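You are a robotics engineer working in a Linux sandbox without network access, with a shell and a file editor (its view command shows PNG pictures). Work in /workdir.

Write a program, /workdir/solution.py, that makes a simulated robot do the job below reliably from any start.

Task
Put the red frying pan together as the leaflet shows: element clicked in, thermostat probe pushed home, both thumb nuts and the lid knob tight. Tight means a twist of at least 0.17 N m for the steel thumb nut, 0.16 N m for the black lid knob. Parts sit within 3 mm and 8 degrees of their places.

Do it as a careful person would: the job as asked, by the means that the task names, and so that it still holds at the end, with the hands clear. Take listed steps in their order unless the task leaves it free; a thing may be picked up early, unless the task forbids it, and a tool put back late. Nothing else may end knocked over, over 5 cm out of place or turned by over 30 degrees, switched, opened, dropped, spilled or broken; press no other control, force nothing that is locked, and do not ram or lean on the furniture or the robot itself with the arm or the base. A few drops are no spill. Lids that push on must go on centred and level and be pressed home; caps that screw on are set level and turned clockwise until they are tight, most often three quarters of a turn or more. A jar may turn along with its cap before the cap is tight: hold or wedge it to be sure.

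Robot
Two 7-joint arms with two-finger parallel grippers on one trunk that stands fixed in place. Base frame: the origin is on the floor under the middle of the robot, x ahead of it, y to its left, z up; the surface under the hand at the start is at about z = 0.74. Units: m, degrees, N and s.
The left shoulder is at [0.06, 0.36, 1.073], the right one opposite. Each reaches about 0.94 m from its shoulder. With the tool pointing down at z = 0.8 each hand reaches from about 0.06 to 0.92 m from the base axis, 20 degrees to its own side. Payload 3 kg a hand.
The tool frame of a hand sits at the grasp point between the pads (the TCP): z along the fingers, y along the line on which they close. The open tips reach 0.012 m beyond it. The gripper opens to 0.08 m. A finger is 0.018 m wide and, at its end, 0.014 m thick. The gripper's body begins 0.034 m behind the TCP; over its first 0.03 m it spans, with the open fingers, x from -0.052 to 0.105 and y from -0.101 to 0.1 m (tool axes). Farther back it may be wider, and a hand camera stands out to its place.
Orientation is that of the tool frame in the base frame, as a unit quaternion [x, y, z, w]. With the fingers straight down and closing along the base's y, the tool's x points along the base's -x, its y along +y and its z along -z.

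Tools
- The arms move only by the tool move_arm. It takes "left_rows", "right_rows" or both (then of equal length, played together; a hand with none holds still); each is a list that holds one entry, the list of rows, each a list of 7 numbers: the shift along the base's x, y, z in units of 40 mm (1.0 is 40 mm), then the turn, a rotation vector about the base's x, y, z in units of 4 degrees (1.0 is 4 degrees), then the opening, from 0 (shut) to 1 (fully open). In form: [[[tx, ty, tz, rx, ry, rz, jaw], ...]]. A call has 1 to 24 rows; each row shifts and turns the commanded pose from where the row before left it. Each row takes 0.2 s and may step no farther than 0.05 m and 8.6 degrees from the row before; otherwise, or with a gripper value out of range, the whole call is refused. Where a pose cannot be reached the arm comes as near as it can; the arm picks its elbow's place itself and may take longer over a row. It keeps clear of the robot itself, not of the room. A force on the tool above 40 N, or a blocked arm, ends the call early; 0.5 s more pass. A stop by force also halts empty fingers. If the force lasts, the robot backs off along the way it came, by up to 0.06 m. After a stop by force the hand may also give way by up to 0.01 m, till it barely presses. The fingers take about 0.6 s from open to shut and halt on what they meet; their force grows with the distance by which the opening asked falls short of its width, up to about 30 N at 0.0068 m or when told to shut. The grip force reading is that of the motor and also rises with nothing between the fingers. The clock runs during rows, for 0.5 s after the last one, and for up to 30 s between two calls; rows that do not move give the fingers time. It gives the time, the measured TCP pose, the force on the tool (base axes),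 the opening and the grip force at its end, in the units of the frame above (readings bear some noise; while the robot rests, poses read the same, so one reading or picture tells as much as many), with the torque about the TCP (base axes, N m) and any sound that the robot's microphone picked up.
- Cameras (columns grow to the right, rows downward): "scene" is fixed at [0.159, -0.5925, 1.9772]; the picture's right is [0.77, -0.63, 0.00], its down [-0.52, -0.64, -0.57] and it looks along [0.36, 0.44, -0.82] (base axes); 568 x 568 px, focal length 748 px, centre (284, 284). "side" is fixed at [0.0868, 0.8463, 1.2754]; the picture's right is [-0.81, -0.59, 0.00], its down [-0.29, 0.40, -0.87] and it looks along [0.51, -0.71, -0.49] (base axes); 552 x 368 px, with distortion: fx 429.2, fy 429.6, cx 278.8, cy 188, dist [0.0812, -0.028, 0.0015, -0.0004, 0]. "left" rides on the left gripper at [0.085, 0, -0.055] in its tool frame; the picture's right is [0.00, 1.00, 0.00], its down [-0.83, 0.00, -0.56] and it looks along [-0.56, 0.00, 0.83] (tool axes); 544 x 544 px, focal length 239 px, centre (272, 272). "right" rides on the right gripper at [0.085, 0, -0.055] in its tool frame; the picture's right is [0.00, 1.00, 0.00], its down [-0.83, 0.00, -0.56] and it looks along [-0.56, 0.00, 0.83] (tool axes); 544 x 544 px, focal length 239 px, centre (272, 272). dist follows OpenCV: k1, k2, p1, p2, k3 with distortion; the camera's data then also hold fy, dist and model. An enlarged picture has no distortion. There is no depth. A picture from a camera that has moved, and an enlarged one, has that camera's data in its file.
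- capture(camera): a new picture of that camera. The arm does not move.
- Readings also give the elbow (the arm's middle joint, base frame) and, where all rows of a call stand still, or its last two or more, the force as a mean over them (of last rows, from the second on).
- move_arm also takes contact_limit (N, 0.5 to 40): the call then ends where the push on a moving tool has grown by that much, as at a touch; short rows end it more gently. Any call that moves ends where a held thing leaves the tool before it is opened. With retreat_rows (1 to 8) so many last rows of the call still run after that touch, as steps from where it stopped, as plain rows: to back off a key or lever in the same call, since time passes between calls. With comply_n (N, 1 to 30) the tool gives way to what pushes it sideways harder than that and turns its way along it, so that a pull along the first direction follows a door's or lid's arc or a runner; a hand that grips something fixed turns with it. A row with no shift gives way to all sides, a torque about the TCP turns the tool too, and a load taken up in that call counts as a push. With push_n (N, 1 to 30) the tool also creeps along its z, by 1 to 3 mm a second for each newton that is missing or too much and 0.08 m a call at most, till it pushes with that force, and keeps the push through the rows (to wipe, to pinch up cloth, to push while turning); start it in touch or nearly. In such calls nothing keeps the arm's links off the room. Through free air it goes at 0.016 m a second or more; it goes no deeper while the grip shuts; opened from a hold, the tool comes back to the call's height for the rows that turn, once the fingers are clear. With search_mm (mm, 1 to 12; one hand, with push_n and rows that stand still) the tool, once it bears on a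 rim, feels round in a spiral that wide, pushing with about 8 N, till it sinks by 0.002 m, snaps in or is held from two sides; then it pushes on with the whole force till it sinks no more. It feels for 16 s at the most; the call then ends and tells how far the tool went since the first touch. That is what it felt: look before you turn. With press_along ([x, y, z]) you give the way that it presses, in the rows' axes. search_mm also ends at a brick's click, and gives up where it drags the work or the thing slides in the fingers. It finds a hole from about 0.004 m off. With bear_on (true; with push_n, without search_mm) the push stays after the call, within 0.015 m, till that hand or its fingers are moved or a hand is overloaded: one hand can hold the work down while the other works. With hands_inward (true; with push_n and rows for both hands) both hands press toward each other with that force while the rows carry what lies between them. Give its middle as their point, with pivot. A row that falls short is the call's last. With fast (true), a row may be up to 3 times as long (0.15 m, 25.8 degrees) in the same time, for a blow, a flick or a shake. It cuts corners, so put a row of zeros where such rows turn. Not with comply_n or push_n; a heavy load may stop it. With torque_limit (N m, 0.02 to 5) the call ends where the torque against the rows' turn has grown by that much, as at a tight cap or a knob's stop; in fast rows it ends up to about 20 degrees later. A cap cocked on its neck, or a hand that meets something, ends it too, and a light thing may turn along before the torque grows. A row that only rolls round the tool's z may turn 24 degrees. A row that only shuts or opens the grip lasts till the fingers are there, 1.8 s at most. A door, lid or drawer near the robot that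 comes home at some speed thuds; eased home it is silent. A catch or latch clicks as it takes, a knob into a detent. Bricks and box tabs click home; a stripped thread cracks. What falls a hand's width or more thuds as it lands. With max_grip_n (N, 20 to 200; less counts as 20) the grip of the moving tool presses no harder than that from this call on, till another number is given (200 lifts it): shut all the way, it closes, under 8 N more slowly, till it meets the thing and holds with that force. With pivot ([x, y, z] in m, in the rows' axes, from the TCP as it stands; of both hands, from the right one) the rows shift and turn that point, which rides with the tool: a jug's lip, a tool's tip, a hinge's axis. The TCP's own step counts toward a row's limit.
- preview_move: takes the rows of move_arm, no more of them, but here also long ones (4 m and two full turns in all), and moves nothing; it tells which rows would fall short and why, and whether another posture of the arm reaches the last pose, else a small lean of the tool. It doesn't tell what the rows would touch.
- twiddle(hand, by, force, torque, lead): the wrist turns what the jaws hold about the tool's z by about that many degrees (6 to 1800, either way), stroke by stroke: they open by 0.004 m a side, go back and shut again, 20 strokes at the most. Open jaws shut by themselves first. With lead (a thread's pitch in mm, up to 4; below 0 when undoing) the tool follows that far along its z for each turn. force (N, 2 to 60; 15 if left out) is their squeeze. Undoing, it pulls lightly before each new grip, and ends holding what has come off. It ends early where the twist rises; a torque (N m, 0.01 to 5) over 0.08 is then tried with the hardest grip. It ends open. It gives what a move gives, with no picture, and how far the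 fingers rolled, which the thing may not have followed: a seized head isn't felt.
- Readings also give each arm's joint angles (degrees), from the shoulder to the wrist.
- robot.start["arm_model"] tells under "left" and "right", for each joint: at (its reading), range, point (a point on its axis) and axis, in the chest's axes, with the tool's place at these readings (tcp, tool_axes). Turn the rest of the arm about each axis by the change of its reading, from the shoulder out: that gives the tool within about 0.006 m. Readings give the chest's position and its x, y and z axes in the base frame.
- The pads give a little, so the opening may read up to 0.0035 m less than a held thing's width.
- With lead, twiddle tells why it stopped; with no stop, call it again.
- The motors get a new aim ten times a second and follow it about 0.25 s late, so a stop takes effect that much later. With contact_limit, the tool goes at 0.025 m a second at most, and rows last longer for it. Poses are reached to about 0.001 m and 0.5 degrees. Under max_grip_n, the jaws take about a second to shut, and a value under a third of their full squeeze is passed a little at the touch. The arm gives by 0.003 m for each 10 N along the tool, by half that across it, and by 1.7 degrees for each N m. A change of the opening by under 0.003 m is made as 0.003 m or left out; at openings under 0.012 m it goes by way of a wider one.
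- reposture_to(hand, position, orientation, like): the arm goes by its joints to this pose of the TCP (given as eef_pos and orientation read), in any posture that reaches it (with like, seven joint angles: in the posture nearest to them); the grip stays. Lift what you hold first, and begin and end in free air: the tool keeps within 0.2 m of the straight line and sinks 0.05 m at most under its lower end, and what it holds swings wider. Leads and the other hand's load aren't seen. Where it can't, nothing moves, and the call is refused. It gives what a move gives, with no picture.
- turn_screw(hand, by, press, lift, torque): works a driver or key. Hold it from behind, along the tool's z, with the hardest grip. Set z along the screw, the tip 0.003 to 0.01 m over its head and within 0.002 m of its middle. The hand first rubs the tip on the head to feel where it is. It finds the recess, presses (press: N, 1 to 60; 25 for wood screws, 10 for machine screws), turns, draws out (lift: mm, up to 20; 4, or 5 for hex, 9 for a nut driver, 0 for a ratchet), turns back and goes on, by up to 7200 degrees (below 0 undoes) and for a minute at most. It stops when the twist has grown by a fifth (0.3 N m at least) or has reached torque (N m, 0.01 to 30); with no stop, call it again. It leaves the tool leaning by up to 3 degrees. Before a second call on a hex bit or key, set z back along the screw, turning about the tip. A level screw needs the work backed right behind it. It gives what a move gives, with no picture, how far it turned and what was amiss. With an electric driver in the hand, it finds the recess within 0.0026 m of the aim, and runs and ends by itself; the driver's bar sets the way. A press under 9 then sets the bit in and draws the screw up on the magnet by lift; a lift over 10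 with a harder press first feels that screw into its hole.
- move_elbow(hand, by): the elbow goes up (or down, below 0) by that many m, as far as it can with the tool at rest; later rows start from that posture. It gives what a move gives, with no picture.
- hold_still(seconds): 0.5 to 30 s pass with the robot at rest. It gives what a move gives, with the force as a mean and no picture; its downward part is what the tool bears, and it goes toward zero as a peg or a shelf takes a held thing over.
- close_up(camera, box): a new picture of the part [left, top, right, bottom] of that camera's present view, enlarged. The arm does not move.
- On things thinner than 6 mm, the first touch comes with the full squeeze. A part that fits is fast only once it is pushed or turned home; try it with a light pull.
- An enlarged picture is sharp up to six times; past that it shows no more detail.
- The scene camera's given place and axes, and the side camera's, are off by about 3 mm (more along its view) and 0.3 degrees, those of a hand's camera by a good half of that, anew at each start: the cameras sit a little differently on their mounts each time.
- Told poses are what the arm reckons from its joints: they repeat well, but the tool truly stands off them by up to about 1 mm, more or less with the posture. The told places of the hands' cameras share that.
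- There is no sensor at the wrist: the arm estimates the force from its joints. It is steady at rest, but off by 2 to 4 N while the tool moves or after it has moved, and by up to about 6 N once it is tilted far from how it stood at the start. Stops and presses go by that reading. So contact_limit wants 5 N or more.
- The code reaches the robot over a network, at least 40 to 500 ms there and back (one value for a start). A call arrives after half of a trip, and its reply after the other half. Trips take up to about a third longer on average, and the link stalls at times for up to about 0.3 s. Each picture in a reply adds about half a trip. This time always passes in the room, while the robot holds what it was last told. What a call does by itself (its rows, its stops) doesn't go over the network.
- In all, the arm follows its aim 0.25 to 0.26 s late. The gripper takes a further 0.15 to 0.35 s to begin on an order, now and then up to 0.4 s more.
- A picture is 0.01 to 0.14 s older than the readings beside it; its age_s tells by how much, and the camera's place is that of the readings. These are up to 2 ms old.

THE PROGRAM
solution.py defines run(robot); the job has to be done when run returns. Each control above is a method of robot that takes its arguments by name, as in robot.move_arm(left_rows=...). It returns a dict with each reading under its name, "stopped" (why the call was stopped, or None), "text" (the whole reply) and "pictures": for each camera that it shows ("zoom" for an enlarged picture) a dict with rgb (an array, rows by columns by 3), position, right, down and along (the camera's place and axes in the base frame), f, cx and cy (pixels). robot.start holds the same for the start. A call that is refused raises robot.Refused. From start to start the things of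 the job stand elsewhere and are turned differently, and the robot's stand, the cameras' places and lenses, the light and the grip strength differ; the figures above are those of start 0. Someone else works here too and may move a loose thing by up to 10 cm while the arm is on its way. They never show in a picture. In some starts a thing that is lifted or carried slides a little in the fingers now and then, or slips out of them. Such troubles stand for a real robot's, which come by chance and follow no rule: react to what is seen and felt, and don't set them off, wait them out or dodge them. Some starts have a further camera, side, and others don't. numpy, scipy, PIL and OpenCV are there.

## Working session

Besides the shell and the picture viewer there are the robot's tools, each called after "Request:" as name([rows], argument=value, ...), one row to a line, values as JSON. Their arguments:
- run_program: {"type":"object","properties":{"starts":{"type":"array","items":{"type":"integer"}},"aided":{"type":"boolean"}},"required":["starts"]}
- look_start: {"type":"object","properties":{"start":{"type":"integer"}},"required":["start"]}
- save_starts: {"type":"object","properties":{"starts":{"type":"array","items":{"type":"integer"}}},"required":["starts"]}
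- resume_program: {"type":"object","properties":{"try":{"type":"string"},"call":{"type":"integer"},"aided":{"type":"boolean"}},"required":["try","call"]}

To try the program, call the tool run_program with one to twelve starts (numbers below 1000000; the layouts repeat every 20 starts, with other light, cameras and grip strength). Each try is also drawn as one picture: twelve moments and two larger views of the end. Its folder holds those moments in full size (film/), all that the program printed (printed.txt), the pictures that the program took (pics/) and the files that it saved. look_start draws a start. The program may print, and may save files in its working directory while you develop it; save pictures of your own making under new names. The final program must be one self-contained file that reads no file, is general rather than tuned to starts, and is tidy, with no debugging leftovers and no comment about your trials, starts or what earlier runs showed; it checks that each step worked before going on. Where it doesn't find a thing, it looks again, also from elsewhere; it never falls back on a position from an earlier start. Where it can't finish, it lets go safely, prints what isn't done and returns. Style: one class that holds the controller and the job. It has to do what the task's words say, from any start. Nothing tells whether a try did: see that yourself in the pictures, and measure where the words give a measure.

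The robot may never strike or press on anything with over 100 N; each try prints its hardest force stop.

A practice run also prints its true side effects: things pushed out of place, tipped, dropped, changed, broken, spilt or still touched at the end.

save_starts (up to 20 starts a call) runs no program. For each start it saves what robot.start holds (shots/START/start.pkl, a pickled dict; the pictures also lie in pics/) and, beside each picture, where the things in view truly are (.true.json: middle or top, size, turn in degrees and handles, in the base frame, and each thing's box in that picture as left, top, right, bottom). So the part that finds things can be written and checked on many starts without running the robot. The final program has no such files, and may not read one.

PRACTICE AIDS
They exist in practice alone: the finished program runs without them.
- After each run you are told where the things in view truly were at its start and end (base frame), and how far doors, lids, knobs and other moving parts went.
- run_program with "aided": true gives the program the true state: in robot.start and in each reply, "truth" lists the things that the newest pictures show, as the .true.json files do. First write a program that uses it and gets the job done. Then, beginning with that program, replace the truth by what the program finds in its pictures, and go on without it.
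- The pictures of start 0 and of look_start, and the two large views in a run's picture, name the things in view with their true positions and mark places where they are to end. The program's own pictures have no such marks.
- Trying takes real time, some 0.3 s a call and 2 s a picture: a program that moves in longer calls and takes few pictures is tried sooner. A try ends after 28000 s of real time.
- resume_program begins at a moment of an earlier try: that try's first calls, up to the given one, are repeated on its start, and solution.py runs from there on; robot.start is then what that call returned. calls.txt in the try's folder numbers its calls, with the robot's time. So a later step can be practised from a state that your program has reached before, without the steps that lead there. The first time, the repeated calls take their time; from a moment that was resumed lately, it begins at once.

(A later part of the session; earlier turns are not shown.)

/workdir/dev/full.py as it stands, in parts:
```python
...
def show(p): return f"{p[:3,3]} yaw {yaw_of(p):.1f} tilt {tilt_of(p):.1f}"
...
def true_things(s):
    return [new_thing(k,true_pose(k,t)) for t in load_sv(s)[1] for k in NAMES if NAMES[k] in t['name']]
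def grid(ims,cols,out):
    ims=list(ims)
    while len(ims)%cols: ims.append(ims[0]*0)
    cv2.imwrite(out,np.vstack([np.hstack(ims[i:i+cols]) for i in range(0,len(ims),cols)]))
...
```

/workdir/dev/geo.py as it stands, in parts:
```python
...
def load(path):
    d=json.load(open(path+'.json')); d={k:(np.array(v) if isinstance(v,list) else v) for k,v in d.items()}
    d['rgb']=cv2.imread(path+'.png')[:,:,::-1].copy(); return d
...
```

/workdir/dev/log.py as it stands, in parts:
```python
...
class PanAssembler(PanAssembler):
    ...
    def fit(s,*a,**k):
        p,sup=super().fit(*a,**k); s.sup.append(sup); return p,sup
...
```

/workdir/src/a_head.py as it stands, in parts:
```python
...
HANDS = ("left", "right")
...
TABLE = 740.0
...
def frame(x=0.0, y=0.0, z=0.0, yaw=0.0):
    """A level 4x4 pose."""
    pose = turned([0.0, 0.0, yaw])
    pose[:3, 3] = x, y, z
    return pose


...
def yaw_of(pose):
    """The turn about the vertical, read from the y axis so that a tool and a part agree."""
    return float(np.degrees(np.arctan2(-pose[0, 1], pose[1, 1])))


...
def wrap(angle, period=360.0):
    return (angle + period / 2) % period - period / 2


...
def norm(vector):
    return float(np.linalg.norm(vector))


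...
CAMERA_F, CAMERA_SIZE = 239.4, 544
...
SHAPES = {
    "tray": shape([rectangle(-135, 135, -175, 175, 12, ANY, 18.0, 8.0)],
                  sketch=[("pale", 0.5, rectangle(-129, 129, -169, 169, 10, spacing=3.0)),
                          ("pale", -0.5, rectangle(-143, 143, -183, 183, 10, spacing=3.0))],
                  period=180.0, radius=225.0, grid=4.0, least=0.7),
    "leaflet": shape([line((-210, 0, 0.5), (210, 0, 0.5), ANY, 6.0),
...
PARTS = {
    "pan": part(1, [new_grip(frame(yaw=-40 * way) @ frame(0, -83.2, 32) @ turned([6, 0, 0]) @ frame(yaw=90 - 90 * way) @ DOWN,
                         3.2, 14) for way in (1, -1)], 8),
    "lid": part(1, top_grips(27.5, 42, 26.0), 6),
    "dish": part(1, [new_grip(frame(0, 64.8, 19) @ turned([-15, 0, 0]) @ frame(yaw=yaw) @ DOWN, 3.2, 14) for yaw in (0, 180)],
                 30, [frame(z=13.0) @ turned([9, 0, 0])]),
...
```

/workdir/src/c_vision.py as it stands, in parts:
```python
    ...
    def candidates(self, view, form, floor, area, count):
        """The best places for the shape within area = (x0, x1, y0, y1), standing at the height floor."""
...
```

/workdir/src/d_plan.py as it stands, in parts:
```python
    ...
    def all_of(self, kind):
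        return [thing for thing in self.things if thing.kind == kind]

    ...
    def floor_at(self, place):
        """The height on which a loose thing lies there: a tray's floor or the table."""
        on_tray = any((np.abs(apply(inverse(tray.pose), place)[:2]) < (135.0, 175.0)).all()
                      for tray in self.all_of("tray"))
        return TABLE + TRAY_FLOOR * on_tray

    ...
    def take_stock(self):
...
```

Request:
run_program(starts=[40,41,42,43,44,45,46,47,48,49], aided=true)

```text
start 40: the program ran to its end; ended at 29 s after 18 calls; force stops 0; side effects: none; picture: runs/029_start40/film.png
truly, at the start (base frame, m): frying pan stand middle [0.706, 0.113, 0.783], turned 162.0 degrees; reflector dish middle [0.575, 0.508, 0.752], turned -91.0 degrees; red pan middle [0.748, 0.449, 0.772], turned -91.0 degrees; side handle middle [0.621, -0.124, 0.755], turned -90.0 degrees; side handle middle [0.543, -0.124, 0.755], turned -90.0 degrees; round glass lid middle [0.74, -0.248, 0.77], turned -90.0 degrees; grey thermostat probe middle [0.566, -0.219, 0.761], turned 32.0 degrees; heating element middle [0.58, 0.375, 0.755], turned -91.0 degrees; steel thumb nut middle [0.785, -0.112, 0.751], turned -90.0 degrees; steel thumb nut middle [0.705, -0.112, 0.751], turned -90.0 degrees; black lid knob middle [0.521, -0.357, 0.755], turned -134.0 degrees; cream enamel tray middle [0.665, -0.21, 0.746], turned -90.0 degrees; white enamel tray middle [0.672, 0.45, 0.746], turned -91.0 degrees
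truly, at the end (base frame, m): frying pan stand middle [0.706, 0.113, 0.783], turned 162.0 degrees; reflector dish middle [0.575, 0.508, 0.752], turned -91.0 degrees; red pan middle [0.748, 0.449, 0.772], turned -91.0 degrees; side handle middle [0.621, -0.124, 0.755], turned -90.0 degrees; side handle middle [0.543, -0.124, 0.755], turned -90.0 degrees; round glass lid middle [0.74, -0.248, 0.77], turned -90.0 degrees; grey thermostat probe middle [0.566, -0.219, 0.761], turned 32.0 degrees; heating element middle [0.58, 0.375, 0.755], turned -91.0 degrees; steel thumb nut middle [0.785, -0.112, 0.751], turned -90.0 degrees; steel thumb nut middle [0.705, -0.112, 0.751], turned -90.0 degrees; black lid knob middle [0.521, -0.357, 0.755], turned -134.0 degrees

start 41: the program ran to its end; ended at 27 s after 18 calls; force stops 0; side effects: none; picture: runs/029_start41/film.png
truly, at the start (base frame, m): frying pan stand middle [0.494, 0.142, 0.783], turned -105.0 degrees; reflector dish middle [0.403, 0.502, 0.752], turned -92.0 degrees; red pan middle [0.574, 0.439, 0.772], turned -92.0 degrees; side handle middle [0.466, -0.129, 0.755], turned -90.0 degrees; side handle middle [0.379, -0.133, 0.755], turned 111.0 degrees; round glass lid middle [0.585, -0.253, 0.77], turned -90.0 degrees; grey thermostat probe middle [0.424, -0.241, 0.761], turned 36.0 degrees; heating element middle [0.405, 0.369, 0.755], turned -92.0 degrees; steel thumb nut middle [0.795, -0.129, 0.747], turned -44.0 degrees; steel thumb nut middle [0.557, -0.044, 0.747], turned -25.0 degrees; black lid knob middle [0.37, -0.328, 0.759], turned -88.0 degrees; frying pan leaflet middle [0.845, 0.18, 0.873], turned -74.0 degrees; cream enamel tray middle [0.51, -0.215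, 0.746], turned -90.0 degrees; white enamel tray middle [0.498, 0.442, 0.746], turned -92.0 degrees
truly, at the end (base frame, m): frying pan stand middle [0.494, 0.142, 0.783], turned -105.0 degrees; reflector dish middle [0.403, 0.502, 0.752], turned -92.0 degrees; red pan middle [0.574, 0.439, 0.772], turned -92.0 degrees; side handle middle [0.466, -0.129, 0.755], turned -90.0 degrees; side handle middle [0.379, -0.133, 0.755], turned 111.0 degrees; round glass lid middle [0.585, -0.253, 0.77], turned -90.0 degrees; grey thermostat probe middle [0.424, -0.241, 0.761], turned 36.0 degrees; heating element middle [0.405, 0.369, 0.755], turned -92.0 degrees; steel thumb nut middle [0.795, -0.129, 0.747], turned -44.0 degrees; steel thumb nut middle [0.557, -0.044, 0.747], turned -25.0 degrees; black lid knob middle [0.37, -0.328, 0.759], turned -88.0 degrees; frying pan leaflet middle [0.845, 0.18, 0.873], turned -74.0 degrees; white enamel tray middle [0.498, 0.442, 0.746], turned -92.0 degrees; cream enamel tray middle [0.51, -0.215, 0.746], turned -90.0 degrees

start 42: the program ran to its end; ended at 27 s after 18 calls; force stops 0; side effects: none; picture: runs/029_start42/film.png
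truly, at the start (base frame, m): frying pan stand middle [0.612, 0.092, 0.783], turned 77.0 degrees; reflector dish middle [0.529, 0.426, 0.752], turned -88.0 degrees; red pan middle [0.705, 0.376, 0.772], turned -88.0 degrees; side handle middle [0.571, -0.174, 0.755], turned -90.0 degrees; side handle middle [0.493, -0.174, 0.755], turned -90.0 degrees; round glass lid middle [0.69, -0.298, 0.77], turned -90.0 degrees; grey thermostat probe middle [0.526, -0.275, 0.761], turned -90.0 degrees; heating element middle [0.541, 0.294, 0.755], turned -88.0 degrees; steel thumb nut middle [0.772, -0.148, 0.751], turned -78.0 degrees; steel thumb nut middle [0.641, -0.15, 0.751], turned 77.0 degrees; black lid knob middle [0.506, -0.337, 0.759], turned 22.0 degrees; cream enamel tray middle [0.615, -0.26, 0.746], turned -90.0 degrees; white enamel tray middle [0.629, 0.374, 0.746], turned -88.0 degrees; frying pan leaflet middle [0.949, 0.114, 0.873], turned -92.0 degrees
truly, at the end (base frame, m): frying pan stand middle [0.612, 0.092, 0.783], turned 77.0 degrees; reflector dish middle [0.529, 0.426, 0.752], turned -88.0 degrees; red pan middle [0.705, 0.376, 0.772], turned -88.0 degrees; side handle middle [0.571, -0.174, 0.755], turned -90.0 degrees; side handle middle [0.493, -0.174, 0.755], turned -90.0 degrees; round glass lid middle [0.69, -0.298, 0.77], turned -90.0 degrees; grey thermostat probe middle [0.526, -0.275, 0.761], turned -90.0 degrees; heating element middle [0.541, 0.294, 0.755], turned -88.0 degrees; steel thumb nut middle [0.772, -0.148, 0.751], turned -78.0 degrees; steel thumb nut middle [0.641, -0.15, 0.751], turned 77.0 degrees; black lid knob middle [0.506, -0.337, 0.759], turned 22.0 degrees

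start 43: the program ran to its end; ended at 35 s after 18 calls; force stops 0; side effects: none; picture: runs/029_start43/film.png
truly, at the start (base frame, m): frying pan stand middle [0.593, 0.068, 0.783], turned -99.0 degrees; reflector dish middle [0.458, 0.448, 0.752], turned -82.0 degrees; red pan middle [0.638, 0.418, 0.772], turned -82.0 degrees; side handle middle [0.515, -0.182, 0.755], turned -92.0 degrees; side handle middle [0.437, -0.18, 0.755], turned -92.0 degrees; round glass lid middle [0.629, -0.31, 0.77], turned -92.0 degrees; grey thermostat probe middle [0.471, -0.285, 0.761], turned -141.0 degrees; heating element middle [0.485, 0.318, 0.755], turned -82.0 degrees; steel thumb nut middle [0.762, -0.217, 0.747], turned -50.0 degrees; steel thumb nut middle [0.657, -0.094, 0.747], turned -10.0 degrees; black lid knob middle [0.453, -0.385, 0.759], turned 23.0 degrees; cream enamel tray middle [0.556, -0.27, 0.746], turned -92.0 degrees; frying pan leaflet middle [0.879, 0.086, 0.873], turned -92.0 degrees; white enamel tray middle [0.563, 0.407, 0.746], turned -82.0 degrees
truly, at the end (base frame, m): frying pan stand middle [0.593, 0.068, 0.783], turned -99.0 degrees; reflector dish middle [0.458, 0.448, 0.752], turned -82.0 degrees; red pan middle [0.638, 0.418, 0.772], turned -82.0 degrees; side handle middle [0.515, -0.182, 0.755], turned -92.0 degrees; side handle middle [0.437, -0.18, 0.755], turned -92.0 degrees; round glass lid middle [0.629, -0.31, 0.77], turned -92.0 degrees; grey thermostat probe middle [0.471, -0.285, 0.761], turned -141.0 degrees; heating element middle [0.485, 0.318, 0.755], turned -82.0 degrees; steel thumb nut middle [0.762, -0.217, 0.747], turned -50.0 degrees; steel thumb nut middle [0.657, -0.094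, 0.747], turned -10.0 degrees; black lid knob middle [0.453, -0.385, 0.759], turned 23.0 degrees; frying pan leaflet middle [0.879, 0.086, 0.873], turned -92.0 degrees

start 44: the program ran to its end; ended at 34 s after 18 calls; force stops 0; side effects: none; picture: runs/029_start44/film.png
truly, at the start (base frame, m): frying pan stand middle [0.458, 0.078, 0.783], turned 179.0 degrees; reflector dish middle [0.423, 0.427, 0.752], turned -89.0 degrees; red pan middle [0.599, 0.376, 0.772], turned -89.0 degrees; side handle middle [0.471, -0.174, 0.755], turned -90.0 degrees; side handle middle [0.382, -0.162, 0.755], turned 80.0 degrees; round glass lid middle [0.59, -0.298, 0.77], turned -90.0 degrees; grey thermostat probe middle [0.426, -0.275, 0.761], turned -90.0 degrees; heating element middle [0.434, 0.295, 0.755], turned -89.0 degrees; steel thumb nut middle [0.651, -0.182, 0.751], turned 88.0 degrees; steel thumb nut middle [0.61, -0.074, 0.747], turned 168.0 degrees; black lid knob middle [0.428, -0.335, 0.759], turned -73.0 degrees; frying pan leaflet middle [0.852, 0.085, 0.873], turned -97.0 degrees; cream enamel tray middle [0.515, -0.26, 0.746], turned -90.0 degrees; white enamel tray middle [0.523, 0.374, 0.746], turned -89.0 degrees
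truly, at the end (base frame, m): frying pan stand middle [0.458, 0.078, 0.783], turned 179.0 degrees; reflector dish middle [0.423, 0.427, 0.752], turned -89.0 degrees; red pan middle [0.599, 0.376, 0.772], turned -89.0 degrees; side handle middle [0.471, -0.174, 0.755], turned -90.0 degrees; side handle middle [0.382, -0.162, 0.755], turned 80.0 degrees; round glass lid middle [0.59, -0.298, 0.77], turned -90.0 degrees; grey thermostat probe middle [0.426, -0.275, 0.761], turned -90.0 degrees; heating element middle [0.434, 0.295, 0.755], turned -89.0 degrees; steel thumb nut middle [0.651, -0.182, 0.751], turned 88.0 degrees; steel thumb nut middle [0.61, -0.074, 0.747], turned 168.0 degrees; black lid knob middle [0.428, -0.335, 0.759], turned -73.0 degrees; frying pan leaflet middle [0.852, 0.085, 0.873], turned -97.0 degrees

start 45: the program ran to its end; ended at 32 s after 18 calls; force stops 0; side effects: none; picture: runs/029_start45/film.png
truly, at the start (base frame, m): frying pan stand middle [0.45, 0.102, 0.783], turned -100.0 degrees; reflector dish middle [0.378, 0.479, 0.752], turned -91.0 degrees; red pan middle [0.551, 0.419, 0.772], turned -91.0 degrees; side handle middle [0.419, -0.137, 0.755], turned -89.0 degrees; side handle middle [0.341, -0.138, 0.755], turned -89.0 degrees; round glass lid middle [0.54, -0.26, 0.77], turned -89.0 degrees; grey thermostat probe middle [0.343, -0.24, 0.761], turned 164.0 degrees; heating element middle [0.384, 0.345, 0.755], turned -91.0 degrees; steel thumb nut middle [0.61, -0.059, 0.747], turned 92.0 degrees; steel thumb nut middle [0.439, -0.047, 0.747], turned 142.0 degrees; black lid knob middle [0.311, -0.324, 0.759], turned 94.0 degrees; white enamel tray middle [0.475, 0.421, 0.746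], turned -91.0 degrees; cream enamel tray middle [0.464, -0.222, 0.746], turned -89.0 degrees; frying pan leaflet middle [0.787, 0.08, 0.873], turned -94.0 degrees
truly, at the end (base frame, m): frying pan stand middle [0.45, 0.102, 0.783], turned -100.0 degrees; reflector dish middle [0.378, 0.479, 0.752], turned -91.0 degrees; red pan middle [0.551, 0.419, 0.772], turned -91.0 degrees; side handle middle [0.419, -0.137, 0.755], turned -89.0 degrees; side handle middle [0.341, -0.138, 0.755], turned -89.0 degrees; round glass lid middle [0.54, -0.26, 0.77], turned -89.0 degrees; grey thermostat probe middle [0.343, -0.24, 0.761], turned 164.0 degrees; heating element middle [0.384, 0.345, 0.755], turned -91.0 degrees; steel thumb nut middle [0.61, -0.059, 0.747], turned 92.0 degrees; steel thumb nut middle [0.439, -0.047, 0.747], turned 142.0 degrees; black lid knob middle [0.311, -0.324, 0.759], turned 94.0 degrees; frying pan leaflet middle [0.787, 0.08, 0.873], turned -94.0 degrees; white enamel tray middle [0.475, 0.421, 0.746], turned -91.0 degrees; cream enamel tray middle [0.464, -0.222, 0.746], turned -89.0 degrees

start 46: the program ran to its end; ended at 28 s after 18 calls; force stops 0; side effects: none; picture: runs/029_start46/film.png
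truly, at the start (base frame, m): frying pan stand middle [0.509, 0.23, 0.783], turned 85.0 degrees; reflector dish middle [0.412, 0.602, 0.752], turned -91.0 degrees; red pan middle [0.584, 0.542, 0.772], turned -91.0 degrees; side handle middle [0.505, 0.068, 0.751], turned -16.0 degrees; side handle middle [0.39, -0.029, 0.755], turned -90.0 degrees; round glass lid middle [0.588, -0.151, 0.77], turned -90.0 degrees; grey thermostat probe middle [0.423, -0.129, 0.761], turned -90.0 degrees; heating element middle [0.417, 0.468, 0.755], turned -91.0 degrees; steel thumb nut middle [0.632, -0.015, 0.751], turned -90.0 degrees; steel thumb nut middle [0.552, -0.015, 0.751], turned -90.0 degrees; black lid knob middle [0.403, -0.209, 0.759], turned -90.0 degrees; white enamel tray middle [0.508, 0.543, 0.746], turned -91.0 degrees; cream enamel tray middle [0.513, -0.113, 0.746], turned -90.0 degrees; frying pan leaflet middle [0.842, 0.137, 0.873], turned -89.0 degrees
truly, at the end (base frame, m): frying pan stand middle [0.509, 0.23, 0.783], turned 85.0 degrees; reflector dish middle [0.412, 0.602, 0.752], turned -91.0 degrees; red pan middle [0.584, 0.542, 0.772], turned -91.0 degrees; side handle middle [0.505, 0.068, 0.751], turned -16.0 degrees; side handle middle [0.39, -0.029, 0.755], turned -90.0 degrees; round glass lid middle [0.588, -0.151, 0.77], turned -90.0 degrees; grey thermostat probe middle [0.423, -0.129, 0.761], turned -90.0 degrees; heating element middle [0.417, 0.468, 0.755], turned -91.0 degrees; steel thumb nut middle [0.632, -0.015, 0.751], turned -90.0 degrees; steel thumb nut middle [0.552, -0.015, 0.751], turned -90.0 degrees; black lid knob middle [0.403, -0.209, 0.759], turned -90.0 degrees; cream enamel tray middle [0.513, -0.113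, 0.746], turned -90.0 degrees; frying pan leaflet middle [0.842, 0.137, 0.873], turned -89.0 degrees; white enamel tray middle [0.508, 0.543, 0.746], turned -91.0 degrees

start 47: the program ran to its end; ended at 27 s after 18 calls; force stops 0; side effects: none; picture: runs/029_start47/film.png
truly, at the start (base frame, m): frying pan stand middle [0.497, 0.13, 0.783], turned -133.0 degrees; reflector dish middle [0.427, 0.521, 0.752], turned -92.0 degrees; red pan middle [0.598, 0.458, 0.772], turned -92.0 degrees; side handle middle [0.471, -0.124, 0.755], turned -90.0 degrees; side handle middle [0.393, -0.124, 0.755], turned -90.0 degrees; round glass lid middle [0.59, -0.248, 0.77], turned -90.0 degrees; grey thermostat probe middle [0.426, -0.225, 0.761], turned -90.0 degrees; heating element middle [0.429, 0.388, 0.755], turned -92.0 degrees; steel thumb nut middle [0.75, -0.194, 0.747], turned -105.0 degrees; steel thumb nut middle [0.554, -0.092, 0.751], turned 105.0 degrees; black lid knob middle [0.419, -0.328, 0.759], turned -115.0 degrees; cream enamel tray middle [0.515, -0.21, 0.746], turned -90.0 degrees; frying pan leaflet middle [0.828, 0.124, 0.873], turned -91.0 degrees; white enamel tray middle [0.522, 0.461, 0.746], turned -92.0 degrees
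truly, at the end (base frame, m): frying pan stand middle [0.497, 0.13, 0.783], turned -133.0 degrees; reflector dish middle [0.427, 0.521, 0.752], turned -92.0 degrees; red pan middle [0.598, 0.458, 0.772], turned -92.0 degrees; side handle middle [0.471, -0.124, 0.755], turned -90.0 degrees; side handle middle [0.393, -0.124, 0.755], turned -90.0 degrees; round glass lid middle [0.59, -0.248, 0.77], turned -90.0 degrees; grey thermostat probe middle [0.426, -0.225, 0.761], turned -90.0 degrees; heating element middle [0.429, 0.388, 0.755], turned -92.0 degrees; steel thumb nut middle [0.75, -0.194, 0.747], turned -105.0 degrees; steel thumb nut middle [0.554, -0.092, 0.751], turned 105.0 degrees; black lid knob middle [0.419, -0.328, 0.759], turned -115.0 degrees; frying pan leaflet middle [0.828, 0.124, 0.873], turned -91.0 degrees; cream enamel tray middle [0.515, -0.21, 0.746], turned -90.0 degrees; white enamel tray middle [0.522, 0.461, 0.746], turned -92.0 degrees

start 48: the program ran to its end; ended at 30 s after 18 calls; force stops 0; side effects: none; picture: runs/029_start48/film.png
truly, at the start (base frame, m): frying pan stand middle [0.455, 0.177, 0.783], turned -86.0 degrees; reflector dish middle [0.359, 0.56, 0.752], turned -87.0 degrees; red pan middle [0.536, 0.512, 0.772], turned -87.0 degrees; side handle middle [0.414, -0.076, 0.755], turned -90.0 degrees; side handle middle [0.336, -0.077, 0.755], turned -90.0 degrees; round glass lid middle [0.533, -0.2, 0.77], turned -90.0 degrees; grey thermostat probe middle [0.369, -0.177, 0.761], turned -90.0 degrees; heating element middle [0.373, 0.428, 0.755], turned -87.0 degrees; steel thumb nut middle [0.662, -0.144, 0.747], turned 45.0 degrees; steel thumb nut middle [0.531, 0.014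, 0.747], turned -91.0 degrees; black lid knob middle [0.313, -0.275, 0.759], turned 26.0 degrees; cream enamel tray middle [0.458, -0.162, 0.746], turned -90.0 degrees; frying pan leaflet middle [0.793, 0.253, 0.873], turned -81.0 degrees; white enamel tray middle [0.46, 0.509, 0.746], turned -87.0 degrees
truly, at the end (base frame, m): frying pan stand middle [0.455, 0.177, 0.783], turned -86.0 degrees; reflector dish middle [0.359, 0.56, 0.752], turned -87.0 degrees; red pan middle [0.536, 0.512, 0.772], turned -87.0 degrees; side handle middle [0.414, -0.076, 0.755], turned -90.0 degrees; side handle middle [0.336, -0.077, 0.755], turned -90.0 degrees; round glass lid middle [0.533, -0.2, 0.77], turned -90.0 degrees; grey thermostat probe middle [0.369, -0.177, 0.761], turned -90.0 degrees; heating element middle [0.373, 0.428, 0.755], turned -87.0 degrees; steel thumb nut middle [0.662, -0.144, 0.747], turned 45.0 degrees; steel thumb nut middle [0.531, 0.014, 0.747], turned -91.0 degrees; black lid knob middle [0.313, -0.275, 0.759], turned 26.0 degrees; white enamel tray middle [0.46, 0.509, 0.746], turned -87.0 degrees; cream enamel tray middle [0.458, -0.162, 0.746], turned -90.0 degrees; frying pan leaflet middle [0.793, 0.253, 0.873], turned -81.0 degrees

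start 49: the program ran to its end; ended at 33 s after 18 calls; force stops 0; side effects: none; picture: runs/029_start49/film.png
truly, at the start (base frame, m): frying pan stand middle [0.524, 0.077, 0.783], turned -91.0 degrees; reflector dish middle [0.419, 0.42, 0.752], turned -95.0 degrees; red pan middle [0.588, 0.351, 0.772], turned -95.0 degrees; side handle middle [0.477, -0.18, 0.755], turned -91.0 degrees; side handle middle [0.399, -0.178, 0.755], turned -91.0 degrees; round glass lid middle [0.594, -0.306, 0.77], turned -91.0 degrees; grey thermostat probe middle [0.392, -0.289, 0.761], turned 105.0 degrees; heating element middle [0.416, 0.287, 0.755], turned -95.0 degrees; steel thumb nut middle [0.741, -0.203, 0.747], turned 167.0 degrees; steel thumb nut middle [0.575, -0.086, 0.747], turned 45.0 degrees; black lid knob middle [0.366, -0.372, 0.759], turned 96.0 degrees; cream enamel tray middle [0.52, -0.266, 0.746], turned -91.0 degrees; white enamel tray middle [0.512, 0.357, 0.746], turned -95.0 degrees; frying pan leaflet middle [0.845, 0.157, 0.873], turned -80.0 degrees
truly, at the end (base frame, m): frying pan stand middle [0.524, 0.077, 0.783], turned -91.0 degrees; reflector dish middle [0.419, 0.42, 0.752], turned -95.0 degrees; red pan middle [0.588, 0.351, 0.772], turned -95.0 degrees; side handle middle [0.477, -0.18, 0.755], turned -91.0 degrees; side handle middle [0.399, -0.178, 0.755], turned -91.0 degrees; round glass lid middle [0.594, -0.306, 0.77], turned -91.0 degrees; grey thermostat probe middle [0.392, -0.289, 0.761], turned 105.0 degrees; heating element middle [0.416, 0.287, 0.755], turned -95.0 degrees; steel thumb nut middle [0.741, -0.203, 0.747], turned 167.0 degrees; steel thumb nut middle [0.575, -0.086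, 0.747], turned 45.0 degrees; black lid knob middle [0.366, -0.372, 0.759], turned 96.0 degrees; frying pan leaflet middle [0.845, 0.157, 0.873], turned -80.0 degrees
```

```bash
cd /workdir/dev; cat >> full.py <<'E'
def records(run): return pickle.load(open(glob.glob(f'/workdir/runs/{run}')[0]+'/records.pkl','rb'))
def revive(run,meta):
    d=glob.glob(f'/workdir/runs/{run}')[0]; f=[p for p in glob.glob(f"{d}/pics/{meta['n']:03d}_*.png") if p.endswith(('zoom.png',meta['hand']+'.png'))][0]
    rgb=cv2.imread(f)[:,:,::-1].astype(np.float32); blur=0.6 if meta['f']<1.5*CAMERA_F else 1.0
    return SimpleNamespace(rgb=rgb,tone=cv2.GaussianBlur(np.sqrt(rgb+4.0),(0,0),blur),**meta)
def blank():
    r=SimpleNamespace(start={f'{h}_grip_width':.08 for h in HANDS}); return PanAssembler(r)
E
cat > t_find.py <<'E'
from full import *
for run in sys.argv[1:]:
    rec=records(run)[0]; views=[revive(run,m) for m in rec['views']]; n=int(run.split('start')[1])%20
    s=blank(); s.survey=lambda shift: views; T=true_things(20+n); t0=time.time()
    SURVEY_SHIFTS=SURVEY_SHIFTS[:1]
    try: s.take_stock()
    except Setback as e: print('SETBACK',e)
    out=[]
    for t in T:
        c=s.all_of(t.kind)
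        if not c: out.append(f'{t.kind} MISSING'); continue
        f=min(c,key=lambda o:norm((o.pose-t.pose)[:3,3])); d=(f.pose-t.pose)[:3,3]; y=wrap(yaw_of(f.pose)-yaw_of(t.pose),SHAPES[t.kind].period or 1e-6)
        if norm(d)>3.5 or abs(y)>3: out.append(f'{t.kind} {d} y{y:.0f}')
    print(run,round(time.time()-t0),'s',' | '.join(out),flush=True)
E
export OMP_NUM_THREADS=1; python3 t_find.py 029_start4{0,1,2,3,4} > /tmp/a.txt 2>&1 & python3 t_find.py 029_start4{5,6,7,8,9} > /tmp/b.txt 2>&1; wait; cat /tmp/a.txt /tmp/b.txt; cat ../runs/029_start4*/log.txt | grep calib
```

```text
Traceback (most recent call last):
  File "/workdir/dev/t_find.py", line 3, in <module>
    rec=records(run)[0]; views=[revive(run,m) for m in rec['views']]; n=int(run.split('start')[1])%20
                                ~~~~~~^^^^^^^
  File "/workdir/dev/full.py", line 31, in revive
    d=glob.glob(f'/workdir/runs/{run}')[0]; f=[p for p in glob.glob(f"{d}/pics/{meta['n']:03d}_*.png") if p.endswith(('zoom.png',meta['hand']+'.png'))][0]
                                              ~~~~~~~~~~~~~~~~~~~~~~~~~~~~~~~~~~~~~~~~~~~~~~~~~~~~~~~~~~~~~~~~~~~~~~~~~~~~~~~~~~~~~~~~~~~~~~~~~~~~~~~~~^^^
IndexError: list index out of range
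Traceback (most recent call last):
  File "/workdir/dev/t_find.py", line 3, in <module>
    rec=records(run)[0]; views=[revive(run,m) for m in rec['views']]; n=int(run.split('start')[1])%20
                                ~~~~~~^^^^^^^
  File "/workdir/dev/full.py", line 31, in revive
    d=glob.glob(f'/workdir/runs/{run}')[0]; f=[p for p in glob.glob(f"{d}/pics/{meta['n']:03d}_*.png") if p.endswith(('zoom.png',meta['hand']+'.png'))][0]
                                              ~~~~~~~~~~~~~~~~~~~~~~~~~~~~~~~~~~~~~~~~~~~~~~~~~~~~~~~~~~~~~~~~~~~~~~~~~~~~~~~~~~~~~~~~~~~~~~~~~~~~~~~~~^^^
IndexError: list index out of range
   2     0 calibrate right True [1.2 2.4 0.1] [-0.   0.5  0.6]
   5     4 calibrate left True [ 0.5 -0.5 -0.8] [-0.  -0.3 -0.6]
   2     0 calibrate right True [ 0.6  0.3 -1.5] [-0.1  0.2 -0.3]
   5     4 calibrate left True [-0.8  0.6 -2. ] [-0.1 -0.4  0.1]
   2     0 calibrate right True [-1.6 -1.9 -0.6] [-0.   0.2  0.5]
   5     3 calibrate left True [-0.5 -1.4 -0.8] [0.2 0.2 0.4]
   2     0 calibrate right True [ 0.8  2.2 -3.1] [-0.   0.4  0.4]
   5     5 calibrate left True [ 1.1  0.7 -1.3] [-0.  -0.1 -0.1]
   2     0 calibrate right True [ 0.7 -0.5  0.7] [-0.1  0.2 -0.4]
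   5     5 calibrate left True [0.1 0.6 1.7] [-0.1  0.2  0.7]
   2     0 calibrate right True [-1.3 -0.7  1.6] [-0.   0.7  1. ]
   5     5 calibrate left True [ 0.5  0.5 -2.6] [-0.1 -0.5 -0.8]
   2     0 calibrate right True [-0.5  0.5 -1. ] [-0.1  0.3  0.6]
   5     5 calibrate left True [ 1.   0.9 -1.8] [-0.  -0.2 -0.6]
   2     0 calibrate right True [-0.3  0.7 -0.9] [ 0.   0.1 -0.4]
   5     4 calibrate left True [-0.2 -2.  -1.1] [-0.   0.2 -0.1]
   2     0 calibrate right True [ 1.3  2.4 -0.5] [-0.   0.4  1.9]
   5     5 calibrate left True [-1.1  1.5 -1.7] [-0.1 -0.3 -0.3]
   2     0 calibrate right True [-0.4  1.3 -1.6] [-0.   0.6  1. ]
   5     4 calibrate left True [ 1.3  0.3 -0.8] [0.  0.4 1.2]
```

```bash
cd /workdir; ls runs/029_start40/pics | grep png | tr '\n' ' '; cat runs/029_start40/calls.txt | tr '\n' ';'; python3 -c "
import pickle
r=pickle.load(open('runs/029_start40/records.pkl','rb'))
print([v['n'] for v in r[0]['views']])"; ls runs/028_start9/pics | grep png | tr '\n' ' ' | head -c 600
```

```text
000_left.png 000_right.png 000_scene.png 000_side.png 001_zoom.png 002_zoom.png 004_zoom.png 005_zoom.png 008_left.png 010_left.png 013_left.png 017_right.png 020_right.png 022_right.png 1 0.1 s close_up;2 0.4 s close_up;3 4.3 s move_arm;4 4.5 s close_up;5 4.7 s close_up;6 7.3 s move_arm;7 7.5 s capture;8 10.5 s move_arm;9 10.6 s capture;10 13.6 s move_arm;11 13.9 s capture;12 18.6 s move_arm;13 22.1 s move_arm;14 22.3 s capture;15 25.3 s move_arm;16 25.4 s capture;17 28.8 s move_arm;18 29.0 s capture;[7, 9, 11, 14, 16, 18]
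337_right.png 345_right.png 353_right.png 361_right.png 362_right.png 376_right.png 385_right.png 393_right.png 401_right.png 402_right.png 404_right.png 418_right.png 426_right.png 435_right.png 443_right.png 451_right.png 459_right.png 467_right.png 468_right.png 470_right.png 492_right.png 500_right.png 508_right.png 516_right.png 524_right.png 533_right.png 541_right.png 549_right.png 557_right.png 565_right.png 566_right.png 568_right.png 575_right.png 576_scene.png 
```

```bash
cd /workdir/dev; python3 - <<'E'
s=open('full.py').read()
a=s.index('def revive'); b=s.index('    rgb=cv2.imread(f)')
s=s[:a]+'''@lru_cache(None)
def picfiles(run):
    d=glob.glob(f'/workdir/runs/{run}')[0]
    fs=sorted([p for p in glob.glob(d+'/pics/*.png') if not p.split('/')[-1].startswith('000_')],key=lambda p:int(p.split('/')[-1].split('_')[0]))
    ns=[int(l.split()[0]) for l in open(d+'/calls.txt') if l.split()[-1] in('capture','close_up')]
    return dict(zip(ns,fs))
def revive(run,meta):
    f=picfiles(run)[meta['n']]
'''+s[b:]
open('full.py','w').write(s)
E
export OMP_NUM_THREADS=1; python3 t_find.py 029_start4{0,1,2,3,4} > /tmp/a.txt 2>&1 & python3 t_find.py 029_start4{5,6,7,8,9} > /tmp/b.txt 2>&1; wait; cat /tmp/a.txt /tmp/b.txt
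```

```text
SETBACK not found: nut
029_start40 45 s nut [-80.1   0.2   0.7] y0
029_start41 39 s probe [ 0.6  0.  -0.7] y-180 | leaflet [ 307.2 -354.5    1.3] y-17
029_start42 41 s leaflet [4.  1.3 0.4] y-0
029_start43 39 s knob [-0.6 -2.4 -2.4] y0
029_start44 41 s knob [ 1.  -2.2 -3.2] y-0 | leaflet [ 4.9 -1.  -0.3] y0
029_start45 41 s stand [-1.1  0.5  0.8] y-5 | leaflet [-1.5  3.1  1.6] y-0 | tray [-2.9 -0.5  1.9] y-0
029_start46 39 s stand [-2.2  0.   3.1] y-0
029_start47 40 s stand [ 2.6  2.8 -1.2] y0
029_start48 40 s 
029_start49 40 s 
```

```bash
cd /workdir/dev; cat > t_v.py <<'E'
from full import *
run=sys.argv[1]; rec=records(run)[0]; views=[revive(run,m) for m in rec['views']]
grid([(255*(v.rgb[:,:,::-1]/255)**0.8).astype(np.uint8) for v in views],3,'/workdir/pics/t.png')
E
python3 t_v.py 029_start41
cat > t_f2.py <<'E'
from full import *
run,kind=sys.argv[1:3]; rec=records(run)[0]; views=[revive(run,m) for m in rec['views']]; n=int(run.split('start')[1])%20
s=blank(); T=true_things(20+n); s.things=[t for t in T if t.kind=='tray']; form=SHAPES[kind]
for i,view in enumerate(views):
    x,y,_=view.camera[:3,3]; area=(x-150,x+220+form.radius,y-270,y+270)
    for t in T:
        if t.kind==kind:
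            p,sup=s.fit([view],form,t.pose,8.0,1.5,0.1); print(i,'true',t.pose[:2,3],'in area',area[0]<t.pose[0,3]<area[1] and area[2]<t.pose[1,3]<area[3],'sup',round(sup,2))
    for score,pose in s.candidates(view,form,TABLE+2,area,6):
        pose[2,3]=s.floor_at(pose[:3,3]) 
        fits=[s.fit([view],form,pose@frame(yaw=90.0*q),8.0,1.5,0.1) for q in range(4 if form.period==360 and kind in PARTS else 1)]
        if score>0.15: print('    ',round(score,2),show(pose),[round(float(f[1]),2) for f in fits])
E
python3 t_f2.py 029_start40 nut | tail -28; python3 t_f2.py 029_start41 probe | grep -A2 true;  python3 t_f2.py 029_start41 leaflet
```

```text
     1.17 [803.2  20.3 740. ] yaw -0.0 tilt 0.0 [0.63]
     1.13 [816.2  61.3 740. ] yaw -0.0 tilt 0.0 [0.69]
     1.1 [ 706.2 -113.7  744. ] yaw -0.0 tilt 0.0 [1.0]
     1.0 [704.2  73.3 740. ] yaw -0.0 tilt 0.0 [0.49]
3 true [ 785. -112.] in area False sup 0.91
3 true [ 705. -112.] in area False sup 0.91
     0.95 [ 547.  -101.4  744. ] yaw -0.0 tilt 0.0 [0.34]
     0.92 [ 307.  -145.4  740. ] yaw -0.0 tilt 0.0 [0.3]
     0.83 [ 307.  -111.4  740. ] yaw -0.0 tilt 0.0 [0.25]
     0.72 [ 309.  -131.4  740. ] yaw -0.0 tilt 0.0 [0.26]
     0.71 [ 627.  -101.4  744. ] yaw -0.0 tilt 0.0 [0.34]
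     0.61 [ 594.  -234.4  744. ] yaw -0.0 tilt 0.0 [0.47]
4 true [ 785. -112.] in area True sup 0.69
4 true [ 705. -112.] in area True sup 0.99
     1.4 [ 705.2 -111.4  744. ] yaw -0.0 tilt 0.0 [0.99]
     1.06 [ 786.2 -110.4  744. ] yaw -0.0 tilt 0.0 [0.67]
     0.81 [ 618.2 -100.4  744. ] yaw -0.0 tilt 0.0 [0.34]
     0.62 [ 567.2 -134.4  744. ] yaw -0.0 tilt 0.0 [0.4]
     0.61 [ 546.2 -145.4  744. ] yaw -0.0 tilt 0.0 [0.43]
     0.59 [ 603.2 -121.4  744. ] yaw -0.0 tilt 0.0 [0.4]
5 true [ 785. -112.] in area False sup 0.94
5 true [ 705. -112.] in area False sup 0.93
     1.09 [ 545.9 -110.   744. ] yaw -0.0 tilt 0.0 [0.34]
     0.85 [ 625.9 -111.   744. ] yaw -0.0 tilt 0.0 [0.26]
     0.83 [ 562.9 -202.   744. ] yaw -0.0 tilt 0.0 [0.4]
     0.8 [ 549.9 -209.   744. ] yaw -0.0 tilt 0.0 [0.46]
     0.63 [ 593.9 -121.   744. ] yaw -0.0 tilt 0.0 [0.51]
     0.6 [416.9 206.  740. ] yaw -0.0 tilt 0.0 [0.46]
0 true [ 430.8 -250.3] in area False sup 0.0
     0.71 [397.5 187.4 740. ] yaw -107.2 tilt 0.0 [0.38, 0.26, 0.34, 0.29]
     0.57 [495.5 215.4 740. ] yaw 114.9 tilt 0.0 [0.27, 0.14, 0.35, 0.24]
--
1 true [ 430.8 -250.3] in area False sup 0.0
     0.63 [573.7 215.2 740. ] yaw -122.6 tilt 0.0 [0.37, 0.33, 0.44, 0.35]
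     0.54 [761.7 181.2 740. ] yaw 176.2 tilt 0.0 [0.34, 0.31, 0.28, 0.26]
--
2 true [ 430.8 -250.3] in area False sup 0.0
     0.63 [768.2 193.9 740. ] yaw 15.3 tilt 0.0 [0.36, 0.35, 0.35, 0.38]
     0.5 [532.2 225.9 740. ] yaw -122.6 tilt 0.0 [0.39, 0.26, 0.35, 0.26]
--
3 true [ 430.8 -250.3] in area True sup 0.66
     1.21 [ 432.  -250.1  744. ] yaw 38.3 tilt 0.0 [0.66, 0.39, 0.66, 0.52]
     1.0 [ 366.  -328.1  744. ] yaw -107.2 tilt 0.0 [0.45, 0.34, 0.35, 0.38]
--
4 true [ 430.8 -250.3] in area False sup 0.0
     0.59 [569.   48.5 740. ] yaw -53.6 tilt 0.0 [0.34, 0.31, 0.38, 0.26]
     0.53 [ 585.  -245.5  744. ] yaw -168.5 tilt 0.0 [0.32, 0.32, 0.27, 0.34]
--
5 true [ 430.8 -250.3] in area False sup 0.87
     0.95 [ 385.6 -145.4  744. ] yaw -160.9 tilt 0.0 [0.4, 0.31, 0.44, 0.41]
     0.89 [385.6 172.6 740. ] yaw 168.5 tilt 0.0 [0.32, 0.27, 0.3, 0.29]
0 true [752.2 153.4] in area True sup 0.76
     0.99 [744.5 164.4 740. ] yaw -75.0 tilt 0.0 [0.76]
     0.55 [324.5 524.4 740. ] yaw -90.0 tilt 0.0 [0.74]
     0.44 [764.5 459.4 740. ] yaw -111.0 tilt 0.0 [0.23]
     0.43 [329.5 314.4 744. ] yaw -87.0 tilt 0.0 [0.32]
     0.3 [519.5 184.4 740. ] yaw -87.0 tilt 0.0 [0.08]
     0.3 [549.5 504.4 744. ] yaw -54.0 tilt 0.0 [0.17]
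1 true [752.2 153.4] in area True sup 0.79
     0.95 [759.7 139.2 740. ] yaw -72.0 tilt 0.0 [0.73]
     0.49 [689.7 364.2 740. ] yaw -75.0 tilt 0.0 [0.34]
     0.43 [1054.7  369.2  740. ] yaw -96.0 tilt 0.0 [0.23]
     0.3 [1074.7  589.2  740. ] yaw -90.0 tilt 0.0 [0.16]
     0.29 [964.7  89.2 740. ] yaw -111.0 tilt 0.0 [0.25]
     0.25 [884.7 499.2 740. ] yaw -57.0 tilt 0.0 [0.19]
2 true [752.2 153.4] in area True sup 0.6
     0.99 [749.2 154.9 740. ] yaw -75.0 tilt 0.0 [0.6]
     0.52 [ 909.2 -130.1  740. ] yaw -48.0 tilt 0.0 [0.25]
     0.36 [814.2 354.9 740. ] yaw -108.0 tilt 0.0 [0.41]
     0.36 [1054.2   94.9  740. ] yaw -87.0 tilt 0.0 [0.35]
     0.29 [524.2 154.9 740. ] yaw -84.0 tilt 0.0 [0.29]
     0.25 [664.2 -55.1 740. ] yaw -111.0 tilt 0.0 [0.15]
3 true [752.2 153.4] in area False sup 0.94
     0.69 [ 335.  -290.1  744. ] yaw -93.0 tilt 0.0 [0.5]
     0.68 [775.   64.9 740. ] yaw -69.0 tilt 0.0 [0.25]
     0.48 [350.  -75.1 740. ] yaw -96.0 tilt 0.0 [0.45]
     0.43 [ 850.  -470.1  740. ] yaw -123.0 tilt 0.0 [0.31]
     0.37 [ 790.  -220.1  740. ] yaw -87.0 tilt 0.0 [0.54]
     0.32 [595.  -70.1 740. ] yaw -135.0 tilt 0.0 [0.16]
4 true [752.2 153.4] in area False sup 0.76
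     0.99 [1069.  -194.5  740. ] yaw -90.0 tilt 0.0 [0.79]
     0.93 [1079.  -469.5  740. ] yaw -90.0 tilt 0.0 [0.43]
     0.57 [1064.    15.5  740. ] yaw -87.0 tilt 0.0 [0.26]
     0.53 [809.  -24.5 740. ] yaw -69.0 tilt 0.0 [0.4]
     0.39 [ 554.  -294.5  744. ] yaw -87.0 tilt 0.0 [0.24]
     0.37 [ 774.  -334.5  740. ] yaw -87.0 tilt 0.0 [0.45]
5 true [752.2 153.4] in area True sup 0.64
     1.0 [744.6 155.6 740. ] yaw -78.0 tilt 0.0 [0.64]
     0.62 [824.6 -89.4 740. ] yaw -69.0 tilt 0.0 [0.43]
     0.37 [439.6 125.6 740. ] yaw -60.0 tilt 0.0 [0.3]
     0.29 [604.6 -94.4 744. ] yaw -135.0 tilt 0.0 [0.18]
     0.28 [604.6 325.6 744. ] yaw -57.0 tilt 0.0 [0.18]
     0.27 [ 404.6 -169.4  744. ] yaw -135.0 tilt 0.0 [0.24]
```

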